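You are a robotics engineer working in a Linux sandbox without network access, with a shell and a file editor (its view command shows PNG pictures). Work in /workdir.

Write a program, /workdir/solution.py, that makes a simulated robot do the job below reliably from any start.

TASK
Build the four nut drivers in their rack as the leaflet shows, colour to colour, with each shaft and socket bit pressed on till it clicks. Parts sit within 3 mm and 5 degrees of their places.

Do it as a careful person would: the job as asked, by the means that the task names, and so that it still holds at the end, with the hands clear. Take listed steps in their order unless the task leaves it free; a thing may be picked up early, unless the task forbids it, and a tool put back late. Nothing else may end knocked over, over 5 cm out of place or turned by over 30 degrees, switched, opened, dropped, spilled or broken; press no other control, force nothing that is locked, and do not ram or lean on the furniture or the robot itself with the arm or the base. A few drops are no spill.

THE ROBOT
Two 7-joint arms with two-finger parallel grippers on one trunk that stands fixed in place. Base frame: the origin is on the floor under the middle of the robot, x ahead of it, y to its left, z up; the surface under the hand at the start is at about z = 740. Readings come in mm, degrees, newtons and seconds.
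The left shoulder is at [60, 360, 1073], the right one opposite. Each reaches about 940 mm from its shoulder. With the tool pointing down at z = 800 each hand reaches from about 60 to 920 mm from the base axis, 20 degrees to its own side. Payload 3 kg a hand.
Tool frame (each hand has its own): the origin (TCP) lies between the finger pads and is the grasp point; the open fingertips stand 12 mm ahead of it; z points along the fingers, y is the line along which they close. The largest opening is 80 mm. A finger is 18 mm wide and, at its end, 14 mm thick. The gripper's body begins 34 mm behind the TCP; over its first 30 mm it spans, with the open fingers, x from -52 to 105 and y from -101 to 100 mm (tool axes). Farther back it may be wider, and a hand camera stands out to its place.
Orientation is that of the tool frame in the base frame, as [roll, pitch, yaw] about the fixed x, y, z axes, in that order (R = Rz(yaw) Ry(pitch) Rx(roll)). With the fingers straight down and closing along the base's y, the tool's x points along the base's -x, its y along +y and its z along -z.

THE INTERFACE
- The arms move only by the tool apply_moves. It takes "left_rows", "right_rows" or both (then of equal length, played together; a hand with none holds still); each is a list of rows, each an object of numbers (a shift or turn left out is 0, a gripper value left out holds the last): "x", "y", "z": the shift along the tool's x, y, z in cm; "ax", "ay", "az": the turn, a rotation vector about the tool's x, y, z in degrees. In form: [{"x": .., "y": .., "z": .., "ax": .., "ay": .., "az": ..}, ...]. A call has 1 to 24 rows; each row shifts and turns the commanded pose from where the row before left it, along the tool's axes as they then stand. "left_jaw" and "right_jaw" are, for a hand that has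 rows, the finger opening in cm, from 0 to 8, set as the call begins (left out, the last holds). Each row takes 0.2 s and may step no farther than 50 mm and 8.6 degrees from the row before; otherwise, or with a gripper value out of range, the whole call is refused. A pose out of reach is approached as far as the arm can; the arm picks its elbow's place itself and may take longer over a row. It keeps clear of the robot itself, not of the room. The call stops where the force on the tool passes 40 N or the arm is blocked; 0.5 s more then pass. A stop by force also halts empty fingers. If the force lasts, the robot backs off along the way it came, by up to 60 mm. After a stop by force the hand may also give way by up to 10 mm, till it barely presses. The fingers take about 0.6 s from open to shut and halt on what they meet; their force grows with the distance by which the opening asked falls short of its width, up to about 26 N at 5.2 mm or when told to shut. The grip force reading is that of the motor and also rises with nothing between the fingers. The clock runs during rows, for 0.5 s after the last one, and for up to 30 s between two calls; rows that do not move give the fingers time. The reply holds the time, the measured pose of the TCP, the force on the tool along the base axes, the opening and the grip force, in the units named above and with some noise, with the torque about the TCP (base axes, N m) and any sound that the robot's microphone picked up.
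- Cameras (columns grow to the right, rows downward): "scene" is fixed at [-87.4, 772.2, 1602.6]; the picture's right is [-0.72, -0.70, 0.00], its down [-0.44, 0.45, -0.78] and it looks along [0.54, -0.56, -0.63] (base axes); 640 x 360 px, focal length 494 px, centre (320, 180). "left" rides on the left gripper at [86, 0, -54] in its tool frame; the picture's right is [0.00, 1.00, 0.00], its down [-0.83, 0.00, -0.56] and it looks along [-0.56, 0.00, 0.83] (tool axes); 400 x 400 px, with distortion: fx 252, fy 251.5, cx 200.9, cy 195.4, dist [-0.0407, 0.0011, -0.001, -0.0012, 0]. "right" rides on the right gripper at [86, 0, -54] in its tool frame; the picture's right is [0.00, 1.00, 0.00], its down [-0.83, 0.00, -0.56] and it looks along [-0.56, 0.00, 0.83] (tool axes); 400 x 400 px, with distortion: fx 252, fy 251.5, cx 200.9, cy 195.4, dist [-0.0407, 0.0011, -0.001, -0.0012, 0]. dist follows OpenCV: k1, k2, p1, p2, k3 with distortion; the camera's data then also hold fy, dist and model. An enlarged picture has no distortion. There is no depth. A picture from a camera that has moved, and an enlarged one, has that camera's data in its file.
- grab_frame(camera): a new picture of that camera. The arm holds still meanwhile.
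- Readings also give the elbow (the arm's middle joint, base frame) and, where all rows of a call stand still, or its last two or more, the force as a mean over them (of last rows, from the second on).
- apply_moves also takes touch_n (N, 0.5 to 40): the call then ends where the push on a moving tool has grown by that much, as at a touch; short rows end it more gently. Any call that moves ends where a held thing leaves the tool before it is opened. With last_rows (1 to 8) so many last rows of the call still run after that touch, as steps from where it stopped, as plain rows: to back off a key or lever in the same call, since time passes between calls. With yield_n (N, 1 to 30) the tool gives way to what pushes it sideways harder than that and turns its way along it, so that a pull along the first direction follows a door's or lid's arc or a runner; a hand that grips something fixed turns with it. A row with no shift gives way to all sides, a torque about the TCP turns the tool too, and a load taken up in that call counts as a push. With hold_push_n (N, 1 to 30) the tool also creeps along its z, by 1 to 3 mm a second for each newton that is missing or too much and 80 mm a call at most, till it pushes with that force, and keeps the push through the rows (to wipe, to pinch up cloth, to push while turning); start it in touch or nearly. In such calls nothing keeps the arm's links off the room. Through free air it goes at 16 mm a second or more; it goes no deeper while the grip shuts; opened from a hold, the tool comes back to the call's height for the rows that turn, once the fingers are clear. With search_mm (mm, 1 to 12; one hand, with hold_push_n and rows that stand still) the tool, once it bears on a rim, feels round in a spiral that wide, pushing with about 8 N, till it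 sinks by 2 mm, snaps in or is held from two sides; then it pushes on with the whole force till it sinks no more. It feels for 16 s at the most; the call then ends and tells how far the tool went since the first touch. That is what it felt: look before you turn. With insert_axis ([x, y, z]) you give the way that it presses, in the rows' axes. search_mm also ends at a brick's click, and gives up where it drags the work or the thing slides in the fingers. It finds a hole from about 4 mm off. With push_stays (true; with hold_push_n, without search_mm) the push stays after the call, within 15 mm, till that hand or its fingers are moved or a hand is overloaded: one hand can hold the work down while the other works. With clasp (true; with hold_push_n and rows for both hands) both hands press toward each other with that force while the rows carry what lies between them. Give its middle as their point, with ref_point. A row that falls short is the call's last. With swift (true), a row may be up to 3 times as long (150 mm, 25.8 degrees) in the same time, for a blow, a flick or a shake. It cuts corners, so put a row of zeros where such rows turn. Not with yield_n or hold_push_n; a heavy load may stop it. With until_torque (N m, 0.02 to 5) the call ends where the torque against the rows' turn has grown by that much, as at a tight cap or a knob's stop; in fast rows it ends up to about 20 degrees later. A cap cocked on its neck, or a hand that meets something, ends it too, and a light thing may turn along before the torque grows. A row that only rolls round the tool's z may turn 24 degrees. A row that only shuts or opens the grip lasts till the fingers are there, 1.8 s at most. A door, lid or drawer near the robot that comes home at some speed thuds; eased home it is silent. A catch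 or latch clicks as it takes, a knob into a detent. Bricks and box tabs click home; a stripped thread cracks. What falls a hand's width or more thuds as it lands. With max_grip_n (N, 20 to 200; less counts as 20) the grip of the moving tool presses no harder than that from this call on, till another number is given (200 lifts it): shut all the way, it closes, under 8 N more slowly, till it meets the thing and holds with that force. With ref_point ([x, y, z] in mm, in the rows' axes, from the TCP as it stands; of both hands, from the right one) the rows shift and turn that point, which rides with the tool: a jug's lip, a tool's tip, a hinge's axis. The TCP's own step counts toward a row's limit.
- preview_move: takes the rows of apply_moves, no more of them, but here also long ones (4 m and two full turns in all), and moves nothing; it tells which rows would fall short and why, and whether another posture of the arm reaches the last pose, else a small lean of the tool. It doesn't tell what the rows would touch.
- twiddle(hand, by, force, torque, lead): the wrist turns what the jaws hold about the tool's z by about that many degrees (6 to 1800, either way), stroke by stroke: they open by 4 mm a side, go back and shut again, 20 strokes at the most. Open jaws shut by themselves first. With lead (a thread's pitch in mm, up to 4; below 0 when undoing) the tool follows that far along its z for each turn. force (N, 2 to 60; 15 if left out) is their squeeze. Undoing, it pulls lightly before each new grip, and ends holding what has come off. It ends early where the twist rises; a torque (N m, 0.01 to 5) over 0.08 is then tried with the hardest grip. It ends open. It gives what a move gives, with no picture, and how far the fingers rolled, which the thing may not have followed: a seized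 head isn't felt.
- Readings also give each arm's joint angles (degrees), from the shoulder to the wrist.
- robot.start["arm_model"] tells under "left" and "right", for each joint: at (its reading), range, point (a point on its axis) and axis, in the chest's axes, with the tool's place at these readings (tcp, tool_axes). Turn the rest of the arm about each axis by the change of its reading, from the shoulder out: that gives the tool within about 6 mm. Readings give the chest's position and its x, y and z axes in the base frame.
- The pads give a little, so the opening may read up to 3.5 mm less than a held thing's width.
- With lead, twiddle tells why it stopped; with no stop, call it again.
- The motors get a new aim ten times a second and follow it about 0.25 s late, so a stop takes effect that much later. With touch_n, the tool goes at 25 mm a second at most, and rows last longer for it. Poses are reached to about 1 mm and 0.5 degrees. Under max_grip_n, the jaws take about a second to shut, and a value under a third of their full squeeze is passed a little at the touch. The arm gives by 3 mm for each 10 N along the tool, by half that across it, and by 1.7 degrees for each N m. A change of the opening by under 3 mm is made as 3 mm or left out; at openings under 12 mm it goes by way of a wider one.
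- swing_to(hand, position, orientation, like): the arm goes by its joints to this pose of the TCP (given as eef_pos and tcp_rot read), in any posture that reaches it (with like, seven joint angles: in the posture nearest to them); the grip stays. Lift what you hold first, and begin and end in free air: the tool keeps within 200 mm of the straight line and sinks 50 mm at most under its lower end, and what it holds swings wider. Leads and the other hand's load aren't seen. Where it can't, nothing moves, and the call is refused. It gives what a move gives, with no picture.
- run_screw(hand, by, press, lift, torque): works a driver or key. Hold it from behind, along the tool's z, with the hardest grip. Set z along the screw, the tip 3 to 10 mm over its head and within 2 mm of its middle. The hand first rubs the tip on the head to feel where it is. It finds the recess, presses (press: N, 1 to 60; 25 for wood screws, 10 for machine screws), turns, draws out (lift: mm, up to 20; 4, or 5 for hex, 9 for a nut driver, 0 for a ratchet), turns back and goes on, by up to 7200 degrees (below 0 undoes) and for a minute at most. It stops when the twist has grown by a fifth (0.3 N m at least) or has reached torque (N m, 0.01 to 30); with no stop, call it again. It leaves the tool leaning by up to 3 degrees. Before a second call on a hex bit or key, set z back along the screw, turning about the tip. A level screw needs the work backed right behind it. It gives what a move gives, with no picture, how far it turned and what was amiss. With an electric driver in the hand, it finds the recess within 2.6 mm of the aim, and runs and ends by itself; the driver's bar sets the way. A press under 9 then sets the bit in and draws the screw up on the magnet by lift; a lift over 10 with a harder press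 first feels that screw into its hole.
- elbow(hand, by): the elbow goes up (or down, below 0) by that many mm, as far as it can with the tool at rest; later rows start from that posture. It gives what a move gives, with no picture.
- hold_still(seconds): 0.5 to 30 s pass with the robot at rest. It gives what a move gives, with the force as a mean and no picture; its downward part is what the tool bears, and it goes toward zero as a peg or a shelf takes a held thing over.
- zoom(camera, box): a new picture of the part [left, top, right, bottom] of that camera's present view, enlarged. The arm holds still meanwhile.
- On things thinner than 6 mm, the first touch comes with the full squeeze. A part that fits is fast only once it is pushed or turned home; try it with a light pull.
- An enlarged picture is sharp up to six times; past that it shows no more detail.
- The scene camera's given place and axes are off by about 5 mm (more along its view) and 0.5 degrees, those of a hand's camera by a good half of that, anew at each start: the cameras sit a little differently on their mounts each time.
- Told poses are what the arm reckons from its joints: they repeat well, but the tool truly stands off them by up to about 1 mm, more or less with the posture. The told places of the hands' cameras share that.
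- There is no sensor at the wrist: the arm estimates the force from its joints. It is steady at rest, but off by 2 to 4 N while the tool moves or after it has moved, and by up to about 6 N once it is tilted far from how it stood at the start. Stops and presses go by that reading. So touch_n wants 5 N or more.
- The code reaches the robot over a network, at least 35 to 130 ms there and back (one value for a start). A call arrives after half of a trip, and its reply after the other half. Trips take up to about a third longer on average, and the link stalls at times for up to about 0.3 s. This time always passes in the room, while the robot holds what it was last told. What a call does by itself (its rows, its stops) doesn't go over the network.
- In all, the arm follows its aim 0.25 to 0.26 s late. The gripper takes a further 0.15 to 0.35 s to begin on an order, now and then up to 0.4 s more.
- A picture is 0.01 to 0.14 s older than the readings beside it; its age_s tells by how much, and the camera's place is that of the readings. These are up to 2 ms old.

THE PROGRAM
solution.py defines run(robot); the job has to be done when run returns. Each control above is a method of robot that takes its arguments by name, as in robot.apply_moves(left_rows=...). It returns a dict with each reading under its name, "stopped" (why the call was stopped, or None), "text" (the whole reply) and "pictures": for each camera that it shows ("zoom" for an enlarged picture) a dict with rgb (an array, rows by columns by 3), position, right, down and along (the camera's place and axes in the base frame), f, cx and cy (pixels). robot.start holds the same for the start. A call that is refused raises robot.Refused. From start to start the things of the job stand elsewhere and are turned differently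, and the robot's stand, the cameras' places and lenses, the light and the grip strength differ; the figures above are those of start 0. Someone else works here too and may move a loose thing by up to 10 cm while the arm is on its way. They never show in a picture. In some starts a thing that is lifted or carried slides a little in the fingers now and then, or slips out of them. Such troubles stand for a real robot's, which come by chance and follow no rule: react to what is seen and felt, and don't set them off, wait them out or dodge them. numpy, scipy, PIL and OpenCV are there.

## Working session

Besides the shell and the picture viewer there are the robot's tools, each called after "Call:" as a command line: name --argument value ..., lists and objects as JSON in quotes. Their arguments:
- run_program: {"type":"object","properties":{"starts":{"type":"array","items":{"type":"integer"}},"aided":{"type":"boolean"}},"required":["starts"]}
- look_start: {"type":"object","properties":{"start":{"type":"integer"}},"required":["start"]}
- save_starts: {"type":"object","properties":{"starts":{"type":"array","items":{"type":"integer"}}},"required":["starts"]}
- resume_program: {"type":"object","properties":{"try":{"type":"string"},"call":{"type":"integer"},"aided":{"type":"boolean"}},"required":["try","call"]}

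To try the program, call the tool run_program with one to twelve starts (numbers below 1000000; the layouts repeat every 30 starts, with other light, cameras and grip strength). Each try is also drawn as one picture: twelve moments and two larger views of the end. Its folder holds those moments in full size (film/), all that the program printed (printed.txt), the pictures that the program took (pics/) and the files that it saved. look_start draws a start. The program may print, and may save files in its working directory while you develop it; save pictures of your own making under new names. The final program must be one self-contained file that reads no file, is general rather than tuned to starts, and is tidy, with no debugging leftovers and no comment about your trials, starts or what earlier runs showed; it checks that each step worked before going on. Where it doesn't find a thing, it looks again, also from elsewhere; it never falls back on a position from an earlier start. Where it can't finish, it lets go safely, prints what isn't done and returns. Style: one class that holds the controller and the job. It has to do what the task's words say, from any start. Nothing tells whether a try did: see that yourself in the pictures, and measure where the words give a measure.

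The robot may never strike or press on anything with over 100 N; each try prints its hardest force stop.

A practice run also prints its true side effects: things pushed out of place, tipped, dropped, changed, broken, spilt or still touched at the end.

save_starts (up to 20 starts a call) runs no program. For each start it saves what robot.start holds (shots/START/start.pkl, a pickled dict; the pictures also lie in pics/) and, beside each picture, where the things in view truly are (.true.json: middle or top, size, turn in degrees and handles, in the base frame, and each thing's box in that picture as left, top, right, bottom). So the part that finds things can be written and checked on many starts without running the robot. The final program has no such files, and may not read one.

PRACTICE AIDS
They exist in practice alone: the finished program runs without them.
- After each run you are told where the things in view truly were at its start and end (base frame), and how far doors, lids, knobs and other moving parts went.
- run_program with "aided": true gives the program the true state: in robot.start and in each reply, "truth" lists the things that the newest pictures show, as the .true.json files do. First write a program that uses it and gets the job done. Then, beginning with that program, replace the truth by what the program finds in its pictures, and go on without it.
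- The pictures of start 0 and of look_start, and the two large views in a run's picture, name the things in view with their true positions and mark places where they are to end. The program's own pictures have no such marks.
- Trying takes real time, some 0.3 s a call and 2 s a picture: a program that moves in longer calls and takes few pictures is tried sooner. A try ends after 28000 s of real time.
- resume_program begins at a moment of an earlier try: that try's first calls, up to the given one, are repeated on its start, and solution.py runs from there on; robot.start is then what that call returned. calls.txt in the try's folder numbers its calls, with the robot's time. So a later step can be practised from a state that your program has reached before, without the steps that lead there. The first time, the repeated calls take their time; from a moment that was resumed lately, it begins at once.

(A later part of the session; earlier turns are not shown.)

```bash
cd /workdir; ls; wc -l src/*.py dev.py; cat src/a_geom.py
```

```text
cal.py
colstat.py
dev.py
grid.py
kin.py
lib0.py
lib1.py
meas.py
mk.sh
mont.py
old
pics
runs
shots
solution.py
src
start0
t1.py
t2.py
t3.py
truth.py
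vt.py
x1.py
x2.py
x3.py
x4.py
  165 src/a_geom.py
  326 src/b_vision.py
   54 src/c_arm.py
  171 src/d_base.py
  112 src/e_room.py
  201 src/f_find.py
   53 dev.py
 1082 total
"""Builds the four nut drivers in their rack: handles, then shafts, then socket bits.

Lengths are in mm, angles in degrees, forces in N. A pose is a pair (position, rotation matrix), or a stack of such.
A part's own z runs from its base, the end that goes in first (butt, round pin, square hole), to its top.
"""
import itertools
from types import SimpleNamespace

import cv2
import numpy as np
from scipy.optimize import least_squares
from scipy.spatial.transform import Rotation

EX, EY, EZ = np.eye(3)
SIDE = {'left': 1, 'right': -1}
OTHER = {'left': 'right', 'right': 'left'}
COLOURS = ('red', 'yellow', 'green', 'blue')
KINDS = ('handle', 'shaft', 'bit')

# The kit. Places are given from the middle of the board's top, or from the middle of the rack's foot.
TABLE, BOARD_TOP = 740, 749
BOARD = (-120, -315, -9), (120, 315, 0)
STAND = (-94, 38, 0), (-66, 232, 35)
RACK = ((-22, -128, 0), (22, 128, 46)), ((-42, -140, 0), (42, 140, 3))
PEG_Y = -60, -110, -160, -210
CRADLE_Y = {'red': -275, 'yellow': 210, 'green': -210, 'blue': 275}
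STAND_Y = {'red': 160, 'yellow': 60, 'green': 210, 'blue': 110}
HOLE_Y = {'red': 96, 'yellow': 32, 'green': -32, 'blue': -96}
HOLE_RADIUS, HOLE_FLOOR, RACK_TOP = 13.8, 13, 46
BIT_RADIUS = {'red': 6.1, 'yellow': 6.85, 'green': 7.65, 'blue': 9.1}

# Heights along each kind of part: its length, the middle of its colour, where it is gripped from the top and from the
# side, a stretch whose looks tell its two ends apart, how far it goes in, and its base's height in a finished driver.
SIZES = {'handle': SimpleNamespace(length=92, middle=46, top_grip=81, side_grip=46, mark=(77, 88), depth=33, base=0),
         'shaft': SimpleNamespace(length=96, middle=47, top_grip=64, side_grip=39, mark=(78, 91), depth=32, base=60),
         'bit': SimpleNamespace(length=25, middle=11, top_grip=25, side_grip=1.3, mark=(-1.2, 1.5), depth=8, base=148)}


# ---------------------------------------------------------------- geometry

def unit(v):
    v = np.asarray(v, float)
    return v / np.maximum(np.linalg.norm(v, axis=-1, keepdims=True), 1e-12)


def turn(axis, degrees):
    return Rotation.from_rotvec(unit(axis) * np.asarray(degrees, float)[..., None], degrees=True).as_matrix()


def rotvec(R):
    return Rotation.from_matrix(R).as_rotvec(degrees=True)


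def angle(a, b):
    return np.degrees(np.arccos(np.clip((unit(a) * unit(b)).sum(-1), -1, 1)))


def frame(z, y):
    """The rotation with the given z axis and a y axis as near to y as can be."""
    z = unit(z)
    x = unit(np.cross(y + 1e-6 * np.roll(y, 1, -1), z))
    return np.stack([x, np.cross(z, x), z], -1)


def compose(a, b):
    return a[0] + (a[1] @ b[0][..., None])[..., 0], a[1] @ b[1]


def inverse(a):
    R = a[1].swapaxes(-1, -2)
    return -(R @ a[0][..., None])[..., 0], R


def shifted(pose, by):
    return pose[0] + by, pose[1]


def backed(pose, by):
    """A tool pose drawn back along its fingers."""
    return shifted(pose, -by * pose[1][..., 2])


def some(poses, which):
    return poses[0][which], poses[1][which]


def to_world(pose, points):
    return np.asarray(points, float) @ pose[1].T + pose[0]


def to_local(pose, points):
    return (np.asarray(points, float) - pose[0]) @ pose[1]


def circle(n):
    a = np.arange(n) * 2 * np.pi / n
    return np.column_stack([np.cos(a), np.sin(a), np.zeros(n)])


def grid(*values):
    """All combinations of the values, as one flat array for each."""
    return [a.ravel() for a in np.meshgrid(*(np.array(v, float) for v in values), indexing='ij')]


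DOWN = frame(-EZ, EY)
ORIGIN = np.zeros(3), np.eye(3)


def profile(kind, colour):
    """A part's outline as rows of (height, radius, whether the stretch up to the next row is coloured)."""
    r = BIT_RADIUS[colour]
    handle = [(0, 0, 1), (.02, 11, 1), (2, 13, 1), (69, 13, 1), (74, 11.4, 1), (78, 11.4, 1), (82, 13, 0),
              (90, 13, 1), (91.98, 10.8, 1), (92, 0, 0)]
    shaft = [(0, 0, 0), (.02, 2, 0), (1.5, 3.5, 0), (32, 3.5, 1), (32.02, 5.9, 1), (62, 5.9, 1), (64, 3.8, 0),
             (80, 3.8, 0), (82.5, 5.8, 0), (88, 5.8, 0), (88.02, 3.7, 0), (94, 3.7, 0), (95.98, 2.2, 0), (96, 0, 0)]
    bit = [(0, 0, 0), (.02, r - .7, 0), (.7, r, 0), (3, r, 1), (19, r, 0), (24.3, r, 0), (24.98, r - .7, 0), (25, 0, 0)]
    driver = handle[:-1] + [(s + 60, q, c) for s, q, c in shaft[4:]]
    return np.array({'handle': handle, 'shaft': shaft, 'bit': bit, 'driver': driver}[kind], float)


def bounds(shape):
    """The box round a turned shape, as a list of one (low corner, high corner)."""
    length, r = shape[:, :2].max(0)
    return [((-r, -r, 0), (r, r, length))]


def gripper_boxes(width):
    """The hand as boxes (low corner, high corner) in the tool frame; the first six are the fingers."""
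    w = width / 2
    finger = [((-9, w, -5), (9, w + 14, 12)), ((-10, w + 7, -16), (10, w + 21, -5)), ((-10.5, w + 7, -34), (10.5, w + 27, -16))]
    boxes = [b for lo, hi in finger for b in ((lo, hi), ((lo[0], -hi[1], lo[2]), (hi[0], -lo[1], hi[2])))]
    return np.array(boxes + [((-20, -101, -60), (20, 101, -34)), ((-31, -101, -108), (31, 101, -60)),
                             ((-52, -16, -83), (-20, 16, -47)), ((74, -14, -84), (108, 14, -52)),
                             ((30, -14, -100), (84, 14, -72)), ((-43, -88, -148), (43, 43, -108)),
                             ((-43, -43, -260), (43, 43, -148))], float)


def solids(pose, boxes):
    """Boxes in the frame of a pose as solids in the room: rows of (middle, half sizes, three axes)."""
    boxes, axes = np.asarray(boxes, float), pose[1].swapaxes(-1, -2)
    middles = boxes.mean(-2) @ axes + pose[0][..., None, :]
    rows = np.empty(middles.shape[:-1] + (5, 3))
    rows[..., 0, :], rows[..., 1, :], rows[..., 2:, :] = middles, np.ptp(boxes, axis=-2) / 2, axes[..., None, :, :]
    return rows


def rods(a, b, radius, before=0, beyond=0):
    """A square rod from each point a to its point b, as sets of one solid."""
    length = np.linalg.norm(b - a, axis=-1)[..., None, None, None]
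    return solids((a, frame(b - a, EZ)), [(-radius, -radius, -before), (radius, radius, beyond)] + length * [0 * EZ, EZ])


def clearance(sets, others, enough=40):
    """How far each set of solids stays from the other solids at least; below 0 where they overlap."""
    result = np.full(len(sets), float(enough))
    for other in others:
        outside = np.maximum(abs((sets[..., 0, :] - other[0]) @ other[2:].T) - other[1], 0)
        near = np.nonzero(np.linalg.norm(outside, axis=-1) < np.linalg.norm(sets[..., 1, :], axis=-1) + enough)
        rows = sets[near]
        # Two boxes are as far apart as their shadows on any line; face normals and edge crossings are the lines to try.
        own, its = rows[:, 2:], np.broadcast_to(other[2:], rows[:, 2:].shape)
        lines = unit(np.concatenate([own, its, np.cross(own[:, :, None], its[:, None]).reshape(-1, 9, 3) + 1e-9], 1))
        gap = (abs(lines @ (rows[:, 0] - other[0])[..., None]) - abs(lines @ own.swapaxes(1, 2)) @ rows[:, 1, :, None])[..., 0]
        np.minimum.at(result, near[0], (gap - abs(lines @ other[2:].T) @ other[1]).max(1))
    return result
```

```bash
cd /workdir; cat src/b_vision.py src/c_arm.py
```

```text
# ---------------------------------------------------------------- pictures

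def project(view, points):
    local = (points - view.eye) @ view.axes.T
    return view.f * local[..., :2] / np.maximum(local[..., 2:], 1) + view.centre


def rays(view, pixels):
    flat = (np.asarray(pixels, float) - view.centre) / view.f
    return unit(np.concatenate([flat, np.ones_like(flat[..., :1])], -1) @ view.axes)


def in_picture(pixels, rim=3):
    return ((pixels > rim) & (pixels < 399 - rim)).all(-1)


def sample(image, pixels):
    flat = pixels.reshape(len(pixels), -1, 2).astype(np.float32)
    values = cv2.remap(image, flat, None, cv2.INTER_LINEAR, borderMode=cv2.BORDER_REPLICATE)
    return values.reshape(pixels.shape[:-1] + image.shape[2:])


def channel(view, name):
    """How strongly each pixel has one of the four colours or is pale like paper (0 to 1), or how dark it is."""
    if name not in view.channels:
        r, g, b = cv2.split(cv2.GaussianBlur(view.rgb, (0, 0), .7))
        total = r + g + b + 15
        u, v = (r - g) / total, (b - g) / total
        value = {'red': lambda: np.minimum(u + v - .03, u - .05) / .33,
                 'yellow': lambda: np.minimum(-v - .08 - .25 * u, 3 * u + .15) / .22,
                 'green': lambda: np.minimum(.02 - u, -2 * v) / .27,
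                 'blue': lambda: (v + .02) / .2,
                 'pale': lambda: np.minimum(1 - abs(u) / .15, total / 300),
                 'dark': lambda: 1 - np.log(total / 15) / 4}[name]()
        view.channels[name] = 4 * value if name == 'dark' else np.clip(value, 0, 1)
    return view.channels[name]


def cast(shape, eye, directions):
    """Follows rays from an eye to a turned part (in its own frame): the distance, and whether the spot is coloured."""
    s0, s1, r0 = shape[:-1, 0], shape[1:, 0], shape[:-1, 1]
    slope = (shape[1:, 1] - r0) / (s1 - s0)
    rise, radius = directions[:, 2:], r0 + slope * (eye[2] - s0)
    a = (directions[:, :2] ** 2).sum(1, keepdims=True) - (slope * rise) ** 2
    b = directions[:, :2] @ eye[:2, None] - slope * rise * radius
    square = b * b - a * (eye[:2] @ eye[:2] - radius ** 2)
    t = (-b + np.sqrt(np.maximum(square, 0)) * np.array([-1, 1])[:, None, None]) / np.where(abs(a) < 1e-12, 1e-12, a)
    height = eye[2] + t * rise
    t = np.where((square > 0) & (height >= s0) & (height <= s1) & (t > 0), t, np.inf).min(0)
    return t.min(1), np.isfinite(t.min(1)) & (shape[t.argmin(1), 2] > 0)


def hidden(view, points):
    """Whether one of the view's screens (the hands, the rack, the stand) stands before each point, or round it."""
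    middles, halves, axes = view.screens[:, 0], view.screens[:, 1], view.screens[:, 2:]
    eye = np.einsum('nij,nj->ni', axes, view.eye - middles)
    step = np.einsum('nij,pj->pni', axes, points - view.eye) + 1e-9
    t0, t1 = (-halves - eye) / step, (halves - eye) / step
    enter, leave = np.minimum(t0, t1).max(2), np.maximum(t0, t1).min(2)
    return ((enter < leave) & (enter < 1) & (leave > 0)).any(1)


def turned_outline(shape, eye):
    """Where a turned part's colour ends as seen from the eye: points, normals that point out of the colour,
    and how far inside that edge is expected to show, since gloss washes the colour out along the flanks."""
    points, tangents, inset = [], [], []
    reach, bearing = np.hypot(eye[0], eye[1]), np.arctan2(eye[1], eye[0])
    for i, (s0, r0, coloured) in enumerate(shape[:-1]):
        if r0 > 0 and (coloured or shape[i - 1, 2]):
            ring = circle(int(5 * r0) + 12)
            points.append(ring * r0 + s0 * EZ)
            tangents.append(np.cross(EZ, ring))
            inset += [0] * len(ring)
        s1, r1 = shape[i + 1, :2]
        slope = (r1 - r0) / (s1 - s0)
        cosine = (r0 + slope * (eye[2] - s0)) / max(reach, 1e-6)
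        if coloured and s1 - s0 > 1 and abs(cosine) < 1:
            heights = np.arange(s0 + .5, s1, 1.)[:, None]
            for flank in bearing + np.arccos(cosine) * np.array([-1, 1]):
                out = np.array([np.cos(flank), np.sin(flank), 0])
                points.append(out * (r0 + slope * (heights - s0)) + heights * EZ)
                tangents.append(np.tile(EZ + slope * out, (len(heights), 1)))
                inset += [.025 * r0] * len(heights)
    points = np.vstack(points)
    normals = unit(np.cross(np.vstack(tangents), points - eye))
    _, coloured = cast(shape, eye, unit(np.vstack([points + .06 * normals, points - .06 * normals]) - eye))
    ahead, behind = coloured.reshape(2, -1)
    keep = ahead != behind
    return points[keep], np.where(behind[:, None], normals, -normals)[keep], np.array(inset)[keep]


def drawn_outline(points, tangents, outward, eye):
    normals = unit(np.cross(tangents, points - eye))
    return points, normals * np.sign((normals * outward).sum(1, keepdims=True)), np.zeros(len(points))


def strokes(lines, eye):
    """The outline of straight edges, each given as (from, to, the direction that leaves the dark side)."""
    lines = np.array(lines, float)
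    share = np.linspace(.15, .85, 10)[:, None]
    points = np.vstack([a + (b - a) * share for a, b, _ in lines])
    return drawn_outline(points, np.repeat(lines[:, 1] - lines[:, 0], 10, 0), np.repeat(lines[:, 2], 10, 0), eye)


def outline(thing, view, others=()):
    """The edges that a thing should show in a view: base-frame points and normals, pixels, pixel normals and insets."""
    eye = to_local(thing.pose, view.eye)
    if thing.kind == 'rack':
        ring = np.tile(circle(36), (len(thing.holes), 1))
        middles = np.repeat([(0, y, RACK_TOP) for y in thing.holes], 36, 0)
        points, normals, inset = drawn_outline(middles + HOLE_RADIUS * ring, np.cross(EZ, ring), ring, eye)
    elif thing.kind == 'lines':
        points, normals, inset = strokes(thing.lines, eye)
    else:
        points, normals, inset = turned_outline(thing.shape, eye)
    points, normals = to_world(thing.pose, points), normals @ thing.pose[1].T
    pixels = project(view, points)
    keep = in_picture(pixels)
    if thing.kind != 'lines':
        keep &= ~hidden(view, points)
    for other in others:
        if other is not thing and other.shape is not None:
            for side in (-1.5, 1.5):
                sight = (points + side * normals - view.eye) @ other.pose[1]
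                distance, coloured = cast(other.shape, to_local(other.pose, view.eye), unit(sight))
                keep &= (distance > np.linalg.norm(sight, axis=1)) & ~(coloured & (other.colour == thing.colour))
    return points[keep], normals[keep], pixels[keep], unit(normals[keep] @ view.axes[:2].T), inset[keep]


def scale(view, point):
    """Pixels for each mm at a point."""
    return view.f / max((point - view.eye) @ view.axes[2], 10)


def slide(thing, view, reach, others=()):
    """The shift across the line of sight, up to reach, that best lays a thing's outline on the picture, and its merit."""
    points, _, pixels, across, _ = outline(thing, view, others)
    if len(points) < 12:
        return np.zeros(3), 0.
    centre = points.mean(0)
    k = scale(view, centre)
    every = len(points) // 90 + 1
    pixels, across = pixels[::every], across[::every]
    step = max(1., min(.5 * k, reach * k / 10), reach * k / 30)
    image = cv2.GaussianBlur(channel(view, thing.colour), (0, 0), step / 2)
    ticks = np.arange(-int(reach * k / step), int(reach * k / step) + 1) * step
    shifts = np.stack(np.meshgrid(ticks, ticks), -1).reshape(-1, 1, 2)
    gap = (step + 1) * across
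    merit = np.clip(sample(image, pixels - gap + shifts) - sample(image, pixels + gap + shifts), -.6, .6).mean(1)
    best = (merit - .03 * (shifts[:, 0] ** 2).sum(1) / (reach * k) ** 2).argmax()
    sight = centre - view.eye
    return rays(view, project(view, centre) + shifts[best, 0]) * np.linalg.norm(sight) - sight, merit[best]


def find_edges(view, name, pixels, across, reach):
    """For each pixel, how far along its normal the channel drops most steeply, and by how much."""
    n = int(reach) + 4
    ticks = np.arange(-n, n + 1.)
    line = pixels[:, None] + ticks[:, None] * across[:, None]
    sideways = across[:, None, ::-1] * (1.5, -1.5)
    values = sum(sample(channel(view, name), line + k * sideways) for k in (-1, 0, 1)) / 3
    kernel = np.array([[.25, .4, .35, 0, -.35, -.4, -.25]], np.float32)
    drop = cv2.filter2D(values, -1, kernel)[:, 3:-3]
    ticks = ticks[3:-3]
    best = (drop * np.exp(-.5 * (ticks / reach) ** 2))[:, 1:-1].argmax(1) + 1
    before, peak, after = (drop[np.arange(len(drop)), best + k] for k in (-1, 0, 1))
    bend = np.minimum(before - 2 * peak + after, -1e-4)
    return ticks[best] + np.clip(.5 * (before - after) / bend, -1, 1), peak


def fit(things, views, others=()):
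    """Moves the things, within their doubts, till their outlines lie on the edges in the views.

    Each view may shift as a whole by its own doubt, so that things seen together are placed well relative to each other.
    Sets each thing's pose and, for each view, its match: the share of its outline that was found."""
    n, everything = len(things), list(things) + list(others)
    eyes = [view.eye for view in views]
    gloss = 6 * n + 3 * len(views)
    state = np.zeros(gloss + n * len(views))
    prior = np.eye(len(state))
    for i, thing in enumerate(things):
        axes, place, lean = thing.doubt
        prior[6 * i:6 * i + 3, 6 * i:6 * i + 3] = axes / np.square(place) @ axes.T
        prior[6 * i + 3:6 * i + 6, 6 * i + 3:6 * i + 6] = axes / np.radians(lean) ** 2 @ axes.T
    prior[6 * n:gloss, 6 * n:gloss] = np.diag(np.repeat([view.doubt ** -2. for view in views], 3))
    starts = [thing.pose for thing in things]
    pivots = [middle(thing) for thing in things]
    for reach in (2, 2, 1.2, .8, .5, .5, .35, .35):
        normal, pull = prior.copy(), -prior @ state
        for (i, thing), (j, view) in itertools.product(enumerate(things), enumerate(views)):
            thing.match = thing.match if j else [0.] * len(views)
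            points, normals, pixels, across, inset = outline(thing, view, everything)
            if len(points) < 12:
                thing.match[j] = None
                continue
            k = scale(view, points.mean(0))
            offset, drop = find_edges(view, thing.colour, pixels, across, max(3., reach * k))
            distance = np.linalg.norm(points - view.eye, axis=1)
            miss = (rays(view, pixels + offset[:, None] * across) * normals).sum(1) * distance
            miss += inset * (1 + state[gloss + j * n + i])
            noise = .06 + .4 / k
            weight = np.clip(drop / .3, 0, 1) ** 2 / (1 + (miss / max(noise, reach / 2.5)) ** 2) ** 2 / (6 * noise ** 2)
            rows = np.zeros((len(points), len(state)))
            rows[:, 6 * i:6 * i + 3] = normals
            rows[:, 6 * i + 3:6 * i + 6] = np.cross(points - pivots[i] - state[6 * i:6 * i + 3], normals)
            rows[:, 6 * n + 3 * j:6 * n + 3 * j + 3] = -normals
            rows[:, gloss + j * n + i] = -inset
            normal += rows.T * weight @ rows
            pull += rows.T @ (weight * miss)
            thing.match[j] = float(np.mean((drop > .1) * np.exp(-.5 * (miss / (2.5 * noise)) ** 2)))
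        state += np.linalg.solve(normal, pull)
        for i, thing in enumerate(things):
            R = Rotation.from_rotvec(state[6 * i + 3:6 * i + 6]).as_matrix() @ starts[i][1]
            thing.pose = pivots[i] + state[6 * i:6 * i + 3] - R @ thing.pivot, R
        for j, view in enumerate(views):
            view.eye = eyes[j] + state[6 * n + 3 * j:6 * n + 3 * j + 3]
    for view, eye in zip(views, eyes):
        view.fitted_eye, view.eye = view.eye, eye


def model(kind, colour, pose=None, doubt=None, **more):
    """A thing to fit. Its doubt is (axes, mm along each, degrees about each)."""
    shape = None if kind in ('rack', 'lines') else profile(kind, colour)
    more.setdefault('pivot', EZ * (SIZES[kind].middle if kind in SIZES else 90 if kind == 'driver' else 0))
    return SimpleNamespace(kind=kind, colour=colour, pose=pose, doubt=doubt, shape=shape, match=[], **more)


def middle(thing):
    return to_world(thing.pose, thing.pivot)


def ends(thing):
    return to_world(thing.pose, np.outer(thing.shape[[0, -1], 0], EZ))


def posed(thing, at, axis):
    """The pose that puts the middle of a part at a point, with its z along the axis."""
    R = frame(axis, np.cross(axis, EZ) + .01 * EY)
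    return at - R @ thing.pivot, R


def quality(thing):
    """The mean match over the views that could show a thing."""
    return np.mean([match for match in thing.match if match is not None] or [0.])


def marks_at_top(part, views):
    """How much more a part's surface changes where its top and base differ than it would if it lay the other way round."""
    size, changes = SIZES[part.kind], np.zeros(2)
    heights, ring = np.linspace(*size.mark, 8)[:, None, None], circle(36)
    for view in views:
        facing = ring[ring @ unit(to_local(part.pose, view.eye) - part.pivot) > .45]
        radius = .9 * np.interp(size.middle * 2 - size.mark[0], *part.shape[:, :2].T)
        strips = [to_world(part.pose, radius * facing + h * EZ) for h in (heights, 2 * size.middle - heights)]
        if len(facing) and all(in_picture(project(view, s)).all() and hidden(view, s.reshape(-1, 3)).mean() < .2 for s in strips):
            light = np.log(cv2.GaussianBlur(view.rgb, (0, 0), .8) + 15)
            changes += [abs(np.diff(sample(light, project(view, s)), axis=0)).mean() for s in strips]
    return (changes[0] - changes[1]) / (changes.sum() + 1e-6)


def lay_out(marks, views, near, spans):
    """The level pose within spans (x, y, yaw) of a point that best puts marks (channel, points, weight) on the views."""
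    best = np.array([*near[:2], 0.])
    for spans, steps in ((spans, (7, 7, 3)), ((8, 8, 4), (1.5, 1.5, .5))):
        xs, ys, yaws = (b + step * np.arange(-(span // step), span // step + 1) for b, span, step in zip(best, spans, steps))
        x, y = grid(xs, ys)
        places = np.column_stack([x, y, np.full(len(x), near[2])])[:, None]
        merit = np.zeros((len(yaws), len(x)))
        for (i, yaw), view, (name, points, weight) in itertools.product(enumerate(yaws), views, marks):
            pixels = project(view, places + np.array(points) @ turn(EZ, yaw).T)
            merit[i] += weight * (sample(channel(view, name), pixels) * in_picture(pixels)).mean(1)
        i, k = np.unravel_index(merit.argmax(), merit.shape)
        best = np.array([x[k], y[k], yaws[i]])
    return (places[k, 0], turn(EZ, yaws[i])), merit.max()


def blobs(view, colour, known):
    """The patches of a colour outside the known solids: each with its line of sight, long axis and angular size."""
    mask = (channel(view, colour) > .4).astype(np.uint8)
    signs = np.column_stack(grid(*[(-1, 1)] * 3))
    for solid in known:
        corners = solid[0] + signs * solid[1] @ solid[2:]
        if ((corners - view.eye) @ view.axes[2]).min() > 10:
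            cv2.fillConvexPoly(mask, cv2.convexHull(project(view, corners).round().astype(np.int32)), 0)
    gap = int(3 * scale(view, view.eye + 250 * view.axes[2])) | 1
    count, labels = cv2.connectedComponents(cv2.morphologyEx(mask, cv2.MORPH_CLOSE, np.ones((gap, gap), np.uint8)))
    found = []
    for k in range(1, count):
        pixels = np.argwhere(labels == k)[:, ::-1]
        if len(pixels) > 8:
            spread, axes = np.linalg.eigh(np.cov(pixels.T))
            sight = rays(view, pixels.mean(0) + np.outer([0, 1], axes[:, 1]))
            shrink = (sight[0] @ view.axes[2]) ** 1.5 / view.f
            found.append(SimpleNamespace(eye=view.eye, sight=sight[0], along=unit(sight[1] - sight[0]),
                                         size=np.sqrt(12 * abs(spread)) * shrink))
    return found


def at_height(blob, z):
    return blob.eye + blob.sight * (z - blob.eye[2]) / min(blob.sight[2], -.05)


def crossing(points, directions):
    """The point nearest to some lines."""
    across = np.eye(3) - directions[:, :, None] * directions[:, None]
    return np.linalg.solve(across.sum(0), np.einsum('nij,nj->i', across, points))


def socket_match(bit, view, corners, height, apothem, spins):
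    """How well a dark regular hole in one end face of a bit shows at each spin, give or take a small shift."""
    merits = []
    for spin in spins:
        out = circle(corners) @ turn(EZ, spin).T
        half = np.cross(EZ, out) * apothem * np.tan(np.pi / corners)
        side = apothem * out + height * EZ
        hole = model('lines', 'dark', bit.pose, lines=np.stack([side - half, side + half, out], 1))
        shift, _ = slide(hole, view, 1.5)
        hole.pose = shifted(hole.pose, shift)
        _, _, pixels, across, _ = outline(hole, view)
        if len(pixels) < 10 * corners:
            return np.zeros(len(spins))
        offset, drop = find_edges(view, 'dark', pixels, across, 4)
        merits.append(np.mean(np.clip(drop / .2, 0, 1) * np.exp(-.5 * (offset / (.12 * scale(view, bit.pose[0]))) ** 2)))
    return np.array(merits)


# ---------------------------------------------------------------- arms

def arm_chain(start, hand):
    arm, chest = start['arm_model'][hand], np.array(start['chest position'], float)
    axes = np.array(start['chest axes'], float)
    tool = Rotation.from_matrix((np.array(arm['tool_axes']) @ axes).T).as_matrix()
    joint_axes = unit(np.array(arm['axis']) @ axes)
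    return SimpleNamespace(rest=np.radians(arm['at']), limits=np.radians(arm['range']), axes=joint_axes,
                           skews=np.array([np.cross(np.eye(3), a) for a in joint_axes]),
                           points=np.array(arm['point']) @ axes + chest, tool=(np.array(arm['tcp']) @ axes + chest, tool))


def forward(chain, q):
    """Tool positions and rotations, joint points and joint axes for rows of joint angles."""
    R, t, points, axes = np.tile(np.eye(3), (len(q), 1, 1)), np.zeros((len(q), 3)), [], []
    for a, point, axis, K in zip((q - chain.rest).T[..., None, None], chain.points, chain.axes, chain.skews):
        points.append(R @ point + t)
        axes.append(R @ axis)
        R = R @ (np.eye(3) + np.sin(a) * K + (1 - np.cos(a)) * (K @ K))
        t = points[-1] - R @ point
    return R @ chain.tool[0] + t, R @ chain.tool[1], np.stack(points, 1), np.stack(axes, 1)


def solve(chain, poses, q, rounds=32):
    """Joint angles near q for a stack of poses, and how many degrees they stay off their limits (-1: out of reach)."""
    for k in range(rounds):
        at, R, points, axes = forward(chain, q)
        error = np.hstack([(poses[0] - at) / 300, np.radians(rotvec(poses[1] @ R.swapaxes(1, 2)))])
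        J = np.concatenate([np.cross(axes, at[:, None] - points) / 300, axes], 2)
        pull = (chain.rest - q) * (.5 if k < rounds - 8 else 0) * (np.arange(7) < 6)
        left = error - np.einsum('nji,nj->ni', J, pull)
        step = pull + (J @ np.linalg.solve(J.swapaxes(1, 2) @ J + 1e-3 * np.eye(6), left[..., None]))[..., 0]
        step *= np.minimum(1, .4 / np.maximum(1e-9, abs(step).max(1, keepdims=True)))
        q = np.clip(q + step, *chain.limits.T)
    margin = np.degrees(np.minimum(q - chain.limits[:, 0], chain.limits[:, 1] - q)).min(1)
    return q, np.where(np.linalg.norm(error, axis=1) < .003, margin, -1)


def postures(chain, poses):
    """The best posture for each of a stack of poses, and its margin."""
    n = len(poses[0])
    q = np.tile(chain.rest, (3 * n, 1))
    q[:, 6] = np.tile(chain.limits[6].mean() + np.radians([-105, 0, 105]), n)
    q, margin = solve(chain, some(poses, np.arange(3 * n) // 3), q)
    best = 3 * np.arange(n) + margin.reshape(-1, 3).argmax(1)
    return q[best], margin[best]


def forearms(chain, q):
    """The forearm and wrist in each posture, as sets of solids."""
    points = forward(chain, q)[2]
    return np.concatenate([rods(points[:, 3], points[:, 4], 70, 60, 60), rods(points[:, 4], points[:, 6], 55, 0, 45)], 1)
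```

```bash
cd /workdir; cat src/d_base.py src/e_room.py
```

```text
class Setback(Exception):
    """A step did not work out."""


class Builder:
    """Drives the two arms and does the job."""

    def __init__(self, robot):
        self.robot, self.now = robot, dict(robot.start)
        self.aim = {hand: self.pose(hand) for hand in SIDE}
        self.chain = {hand: arm_chain(robot.start, hand) for hand in SIDE}
        self.lens = {}
        for hand in SIDE:
            picture = robot.start['pictures'][hand]
            camera = np.array(picture['position']), np.column_stack([picture[k] for k in ('right', 'down', 'along')])
            self.lens[hand] = SimpleNamespace(mount=compose(inverse(self.pose(hand)), camera), f=picture['f'],
                                              centre=np.array([picture['cx'], picture['cy']]), trim=ORIGIN)
        self.sounds = ''
        self.board = self.rack = None
        self.clutter = np.zeros((0, 5, 3))
        self.held = {hand: None for hand in SIDE}
        # A part's state is 'unseen', 'loose', 'held' or 'seated'.
        self.parts = {(kind, colour): model(kind, colour, state='unseen') for kind in KINDS for colour in COLOURS}

    # ------------------------------------------------------------ readings and plain moves

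    def pose(self, hand):
        return (np.array(self.now[hand + '_eef_pos'], float),
                Rotation.from_euler('xyz', self.now[hand + '_tcp_rot'], degrees=True).as_matrix())

    def width(self, hand):
        return self.now[hand + '_width']

    def joints(self, hand):
        return np.radians([self.now[hand + '_joint angles']])

    def play(self, hand, rows, **options):
        """One call of apply_moves. Returns why it was stopped, or None; notices a part that has left the fingers."""
        reply = self.robot.apply_moves(**{hand + '_rows': rows}, **options)
        self.now.update(reply)
        self.sounds += str(reply.get('heard') or '')
        for holder, hold in self.held.items():
            if hold and self.width(holder) < 5:
                self.held[holder], self.aim[hand] = None, self.pose(hand)
                hold.part.pose, hold.part.state = compose(self.pose(holder), hold.grip), 'unseen'
                raise Setback('it slipped out of the fingers')
        return reply['stopped']

    def drive(self, hand, *poses, step=45., pause=0, **options):
        """Moves straight through the poses, step mm a row at most. Returns why it was stopped, or None."""
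        rows, path = [], [self.aim[hand]]
        for p, R in list(poses) + [(poses or path)[-1]] * pause:
            p0, R0 = path[-1]
            swing = rotvec(R0.T @ R)
            n = int(max(np.linalg.norm(p - p0) / step, np.linalg.norm(swing) / 8.5)) + 1
            for k in range(1, n + 1):
                shift = path[-1][1].T @ (p - p0) / n / 10
                rows.append(dict(zip(('x', 'y', 'z', 'ax', 'ay', 'az'), map(float, (*shift, *swing / n)))))
                path.append((p0 + (p - p0) * k / n, R0 @ turn(swing, np.linalg.norm(swing) * k / n)))
        pressing = 'hold_push_n' in options
        for first in range(0, len(rows), 24):
            stopped = self.play(hand, rows[first:first + 24], **options)
            (p, R), (at, Rat) = path[min(first + 24, len(rows))], self.pose(hand)
            if not (stopped or pressing) and (np.linalg.norm(at - p) > 8 or np.linalg.norm(rotvec(R.T @ Rat)) > 5):
                stopped = 'the arm fell short'
            if stopped:
                break
        # The rows count from the commanded pose, which the readings follow only loosely.
        if stopped or pressing or np.linalg.norm(at - p) > 3:
            self.aim[hand] = at, Rat
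        else:
            gain, twist = .3 + .4 * min(1, np.linalg.norm(p - path[0][0]) / 200), rotvec(R.T @ Rat)
            self.aim[hand] = p + gain * (at - p), R @ turn(twist, .25 * np.linalg.norm(twist))
        return stopped

    def move(self, hand, *poses, **options):
        """A drive that has to arrive."""
        stopped = self.drive(hand, *poses, **options)
        if stopped:
            raise Setback(f'the {hand} hand was stopped: {stopped}')

    def settle(self, hand, pose, within=.5):
        """Goes to a nearby pose, again and again till the hand reads close to it."""
        for _ in range(5):
            self.move(hand, pose, step=12)
            if np.linalg.norm((self.pose(hand)[0] - pose[0])[:2]) < within:
                return

    def draw_back(self, hand, by):
        self.move(hand, backed(self.aim[hand], min(by, 12)), step=6)
        if by > 12:
            self.move(hand, backed(self.aim[hand], by - 12), step=20)

    def jaws(self, hand, opening):
        if abs(self.width(hand) - opening) > 1.5:
            self.play(hand, [{'x': 0.}], **{hand + '_jaw': float(np.clip(opening, 0, 80)) / 10})

    # ------------------------------------------------------------ cameras

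    def view(self, hand, picture):
        rgb, centre = picture['rgb'], np.array([picture['cx'], picture['cy']], float)
        if picture.get('dist') is not None:
            lens, plain = (np.array([[picture['f'], 0, centre[0]], [0, fy, centre[1]], [0, 0, 1]])
                           for fy in (picture.get('fy', picture['f']), picture['f']))
            rgb = cv2.undistort(rgb, lens, np.array(picture['dist'], float), None, plain)
        grown = np.array([-1, 1])[:, None]
        screens = [solids(self.pose(hand), gripper_boxes(self.width(hand))[:6] + .3 * grown),
                   solids(self.pose(OTHER[hand]), gripper_boxes(self.width(OTHER[hand])) + 1.5 * grown)]
        if self.rack:
            screens += [solids(self.rack, [((-22, -128, 0), (22, 128, RACK_TOP - 2))]), solids(self.board, [STAND])]
        told = np.array(picture['position']), np.column_stack([picture[k] for k in ('right', 'down', 'along')])
        eye, R = compose(compose(self.pose(hand), self.lens[hand].trim), compose(inverse(self.pose(hand)), told))
        return SimpleNamespace(rgb=rgb.astype(np.float32), f=picture['f'], centre=centre, eye=eye, axes=R.T, channels={},
                               doubt=.4, screens=np.concatenate(screens))

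    def glance(self, hand):
        return self.view(hand, self.robot.grab_frame(camera=hand)['pictures'][hand])

    def close_up(self, hand, points, rim):
        """An enlarged picture that holds the points with rim mm around them."""
        lens, points = self.lens[hand], np.atleast_2d(points)
        eye, R = compose(self.pose(hand), lens.mount)
        camera = SimpleNamespace(eye=eye, axes=R.T, f=lens.f, centre=lens.centre)
        pixels = project(camera, points)
        low, high = pixels.min(0), pixels.max(0)
        size = int(np.clip((high - low).max() + 2 * rim * scale(camera, points.mean(0)), 64, 400))
        left, top = np.clip((low + high - size) / 2, 0, 400 - size).astype(int).tolist()
        return self.view(hand, self.robot.zoom(camera=hand, box=[left, top, left + size, top + size])['pictures']['zoom'])

    def calibrate(self, hand):
        """Finds how a camera sits off its told place, by the hand's own black pads and two rack holes seen from both sides."""
        lines = np.array([[(6.4, 9.7, 11.7), (8.7, 9, -5.3), EY], [(8.7, 7.8, -5.4), (-8.5, 7.8, -5.3), EY],
                          [(6.4, 9.6, 11.6), (6.4, 0, 11.6), EZ], [(-8.5, 7.8, -5.2), (-8.5, 0, -5.2), -EZ]])
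        lines[:, :2, 1] += self.width(hand) / 2
        sightings, sides = [], [1, -1]
        for yaw in (0, 180):
            self.travel(hand, (to_world(self.rack, (0, 64 * SIDE[hand], 270)), turn(EZ, yaw) @ DOWN))
            pose, doubt = self.pose(hand), (np.eye(3), (4, 4, 4), (.01, .01, .01))
            for side in sides.copy():
                pad = model('lines', 'dark', pose, doubt, lines=lines * (1, side, 1), pivot=lines[0, 1] * (1, side, 1))
                if self.sight(pad, self.close_up(hand, to_world(pose, pad.lines[:, 0]), 7), 7, pose, sightings):
                    sides.remove(side)
            holes = [model('rack', 'dark', self.rack, doubt, holes=[y], pivot=np.array([0, y, RACK_TOP]))
                     for y in HOLE_Y.values() if y * SIDE[hand] > 0]
            view = self.close_up(hand, [middle(hole) for hole in holes], 30)
            for hole in holes:
                self.sight(hole, view, 12, pose, sightings)

        def misses(x):
            R, rack = turn(x[3:6], np.linalg.norm(x[3:6])), (self.rack[0] + (*x[6:8], 0), turn(EZ, x[8]) @ self.rack[1])
            spots = [thing.pivot if thing.kind == 'lines' else to_local(at, to_world(rack, thing.pivot)) for thing, at, _ in sightings]
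            return np.concatenate([np.cross(R @ sight, spot - eye - x[:3]) / (.1 if thing.kind == 'lines' else .3)
                                   for (thing, _, sight), spot in zip(sightings, spots)] + [x / (3, 3, 3, .4, .4, .4, 20, 20, 5)])

        eye = self.lens[hand].mount[0]
        result = least_squares(misses, np.zeros(9), loss='soft_l1', f_scale=3)
        x = result.x
        self.log('calibrate', hand, x, len(sightings), result.fun)
        R = turn(x[3:6], np.linalg.norm(x[3:6]))
        self.lens[hand].trim = eye + x[:3] - R @ eye, R

    @staticmethod
    def sight(thing, view, reach, pose, sightings):
        """Notes the direction, in the frame of the tool at a pose, in which a thing shows; tells whether it does."""
        thing.pose = shifted(thing.pose, slide(thing, view, reach)[0])
        fit([thing], [view])
        if quality(thing) > .5:
            sightings.append((thing, pose, unit(middle(thing) - view.eye) @ pose[1]))
        return quality(thing) > .5

    # ------------------------------------------------------------ the room, and ways through it

    def ground(self):
        table = solids(ORIGIN, [((0, -1500, TABLE - 100), (2000, 1500, TABLE))])
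        return np.concatenate([table, solids(self.board, [BOARD])]) if self.board else table

    def seat(self, part):
        """Where the base of a part belongs."""
        return to_world(self.rack, (0, HOLE_Y[part.colour], HOLE_FLOOR + SIZES[part.kind].base))

    def things(self, without=(), finished=False):
        """All that stands on the table, as solids; if finished, as it will stand once the handles and shafts are in."""
        found = [self.clutter]
        if self.rack:
            pegs = [((-83, y - 3, 0), (-77, y + 3, 6)) for y in PEG_Y]
            ribs = [((x, y - 15, 0), (x + 11, y + 15, 9)) for y in CRADLE_Y.values() for x in (-7, 58)]
            found += [solids(self.board, [STAND] + pegs + ribs), solids(self.rack, RACK)]
        for part in self.parts.values():
            if any(part is other for other in without):
                continue
            if finished and (part.kind != 'bit' or part.state != 'loose'):
                found.append(solids((self.seat(part), self.rack[1]), bounds(part.shape)))
            elif part.state in ('loose', 'seated'):
                found.append(solids(part.pose, bounds(part.shape)))
        return np.concatenate(found)

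    def hand_solids(self, hand, poses, width=None):
        """A hand and what it holds, at one pose or a stack of them."""
        sets = [solids(poses, gripper_boxes(self.width(hand) if width is None else width))]
        if self.held[hand]:
            sets.append(solids(compose(poses, self.held[hand].grip), bounds(self.held[hand].part.shape)))
        return np.concatenate(sets, -3)

    def arm_solids(self, hand):
        return np.concatenate([self.hand_solids(hand, self.pose(hand)), forearms(self.chain[hand], self.joints(hand))[0]])

    def room(self, hand):
        """Everything that a hand has to stay clear of."""
        return np.concatenate([self.ground(), self.things(), self.arm_solids(OTHER[hand])])

    def ease(self, hand, poses, merit, room, most=60):
        """The merits of poses, less what their postures lack; only the most promising are tried, the rest get -inf."""
        tried = np.argsort(-merit)[:min(most, np.isfinite(merit).sum())]
        result = np.full(len(merit), -np.inf)
        if len(tried):
            q, margin = postures(self.chain[hand], some(poses, tried))
            fine = (margin > 4) & (clearance(forearms(self.chain[hand], q), room, 10) > 5)
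            result[tried[fine]] = (merit[tried] - np.maximum(0, 25 - margin) / 4)[fine]
        return result

    def route(self, hand, goal):
        """The lowest clear way to a pose: up, over and down, with the wrist turning the way that its joints allow."""
        chain, room, (p0, R0), q0 = self.chain[hand], self.room(hand), self.aim[hand], self.joints(hand)
        q1 = postures(chain, some(goal, None))[0]
        best, top = (-np.inf, None), max(p0[2], goal[0][2])
        for lift, inward in [(None, 0)] + [(lift, inward) for inward in (0, 110) for lift in (0, 35, 75, 130, 200)]:
            a, b = (p if lift is None else np.array([p[0] - inward, p[1], top + lift]) for p in (p0, goal[0]))
            counts = [int(np.linalg.norm(v) / 38) + 1 for v in (a - p0, b - a, goal[0] - b)]
            counts[1] = max(counts[1], int(np.degrees(abs(q1 - q0)).max() / 6) + 1)
            # Each corner comes twice, so that the arm has the time to reach it.
            t = np.concatenate([np.linspace(k, k + 1, n + 1) for k, n in enumerate(counts)])
            p = np.column_stack([np.interp(t, range(4), column) for column in np.array([p0, a, b, goal[0]]).T])
            q = q0 + (q1 - q0) * np.clip(t - 1, 0, 1)[:, None]
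            R = np.where((t <= 1)[:, None, None], R0, np.where((t >= 2)[:, None, None], goal[1], forward(chain, q)[1]))
            q, margin = solve(chain, (p, R), q, 16)
            gaps = np.minimum(clearance(self.hand_solids(hand, (p, R)), room), clearance(forearms(chain, q), room) + 12)
            needed = np.where(t < 1, min(gaps[0], 5) - 1, np.where(t > 2, min(gaps[-1], 5) - 1, 22))
            slack = min((gaps - needed).min(), 0 if margin[t > 1].min() > 0 else -100)
            if slack > best[0]:
                best = slack, (p, R)
            if slack >= 0:
                break
        if best[0] < -14:
            raise Setback(f'the {hand} hand has no clear way')
        return best[1]

    def travel(self, hand, goal):
        if np.linalg.norm(self.pose(hand)[0] - goal[0]) > 2 or np.linalg.norm(rotvec(self.pose(hand)[1].T @ goal[1])) > 1:
            self.move(hand, *zip(*self.route(hand, goal)))

    def park(self, hand):
        self.travel(hand, (np.array([380, 370 * SIDE[hand], 1050.]), DOWN))

    def vantage(self, hand, target, elevations, distances, liking, pitches=(0,), room=None):
        """The best tool pose for looking at a target, and its merit; liking rates the lines of sight.

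        The first elevation, distance and pitch of the tool are liked best."""
        room, mount = self.room(hand) if room is None else room, self.lens[hand].mount
        heading, elevation, distance, pitch = grid(range(0, 360, 15), elevations, distances, pitches)
        sight, R = (turn(EZ, heading) @ turn(EY, elevation))[..., 0], turn(EZ, heading) @ turn(EY, -pitch) @ DOWN
        eye = target - sight * distance[:, None]
        poses = eye - R @ mount[0], R
        gaps = clearance(self.hand_solids(hand, poses, 80), room)
        in_sight = clearance(rods(eye, target - 25 * sight, 1), np.concatenate([self.things(), self.arm_solids(OTHER[hand])]), 12)
        merit = (liking(sight) + gaps / 10 + np.clip(in_sight, -4, 12) / 1.5 - abs(distance - distances[0]) / 25
                 - abs(elevation - elevations[0]) / 8 - abs(pitch - pitches[0]) / 8)
        merit = self.ease(hand, poses, np.where(gaps > 18, merit, -np.inf), room, 120)
        return some(poses, merit.argmax()), merit.max()

    def look_at(self, target, distance, liking=lambda sight: 6 * sight[:, 0], hand=None):
        """Takes a free hand's camera to where it sees the target from above, and returns that hand."""
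        nearer = 'left' if target[1] > 0 else 'right'
        for hand in [hand] if hand else [h for h in (nearer, OTHER[nearer]) if not self.held[h]]:
            if not self.held[OTHER[hand]] and abs(self.pose(OTHER[hand])[0][1] - target[1]) < 330:
                self.park(OTHER[hand])
            pose, merit = self.vantage(hand, target, (62, 54, 70), distance + np.array([0, 50, 110]), liking)
            if np.isfinite(merit):
                self.jaws(hand, 80)
                self.travel(hand, pose)
                return hand
        raise Setback('there is no place to look from')
```

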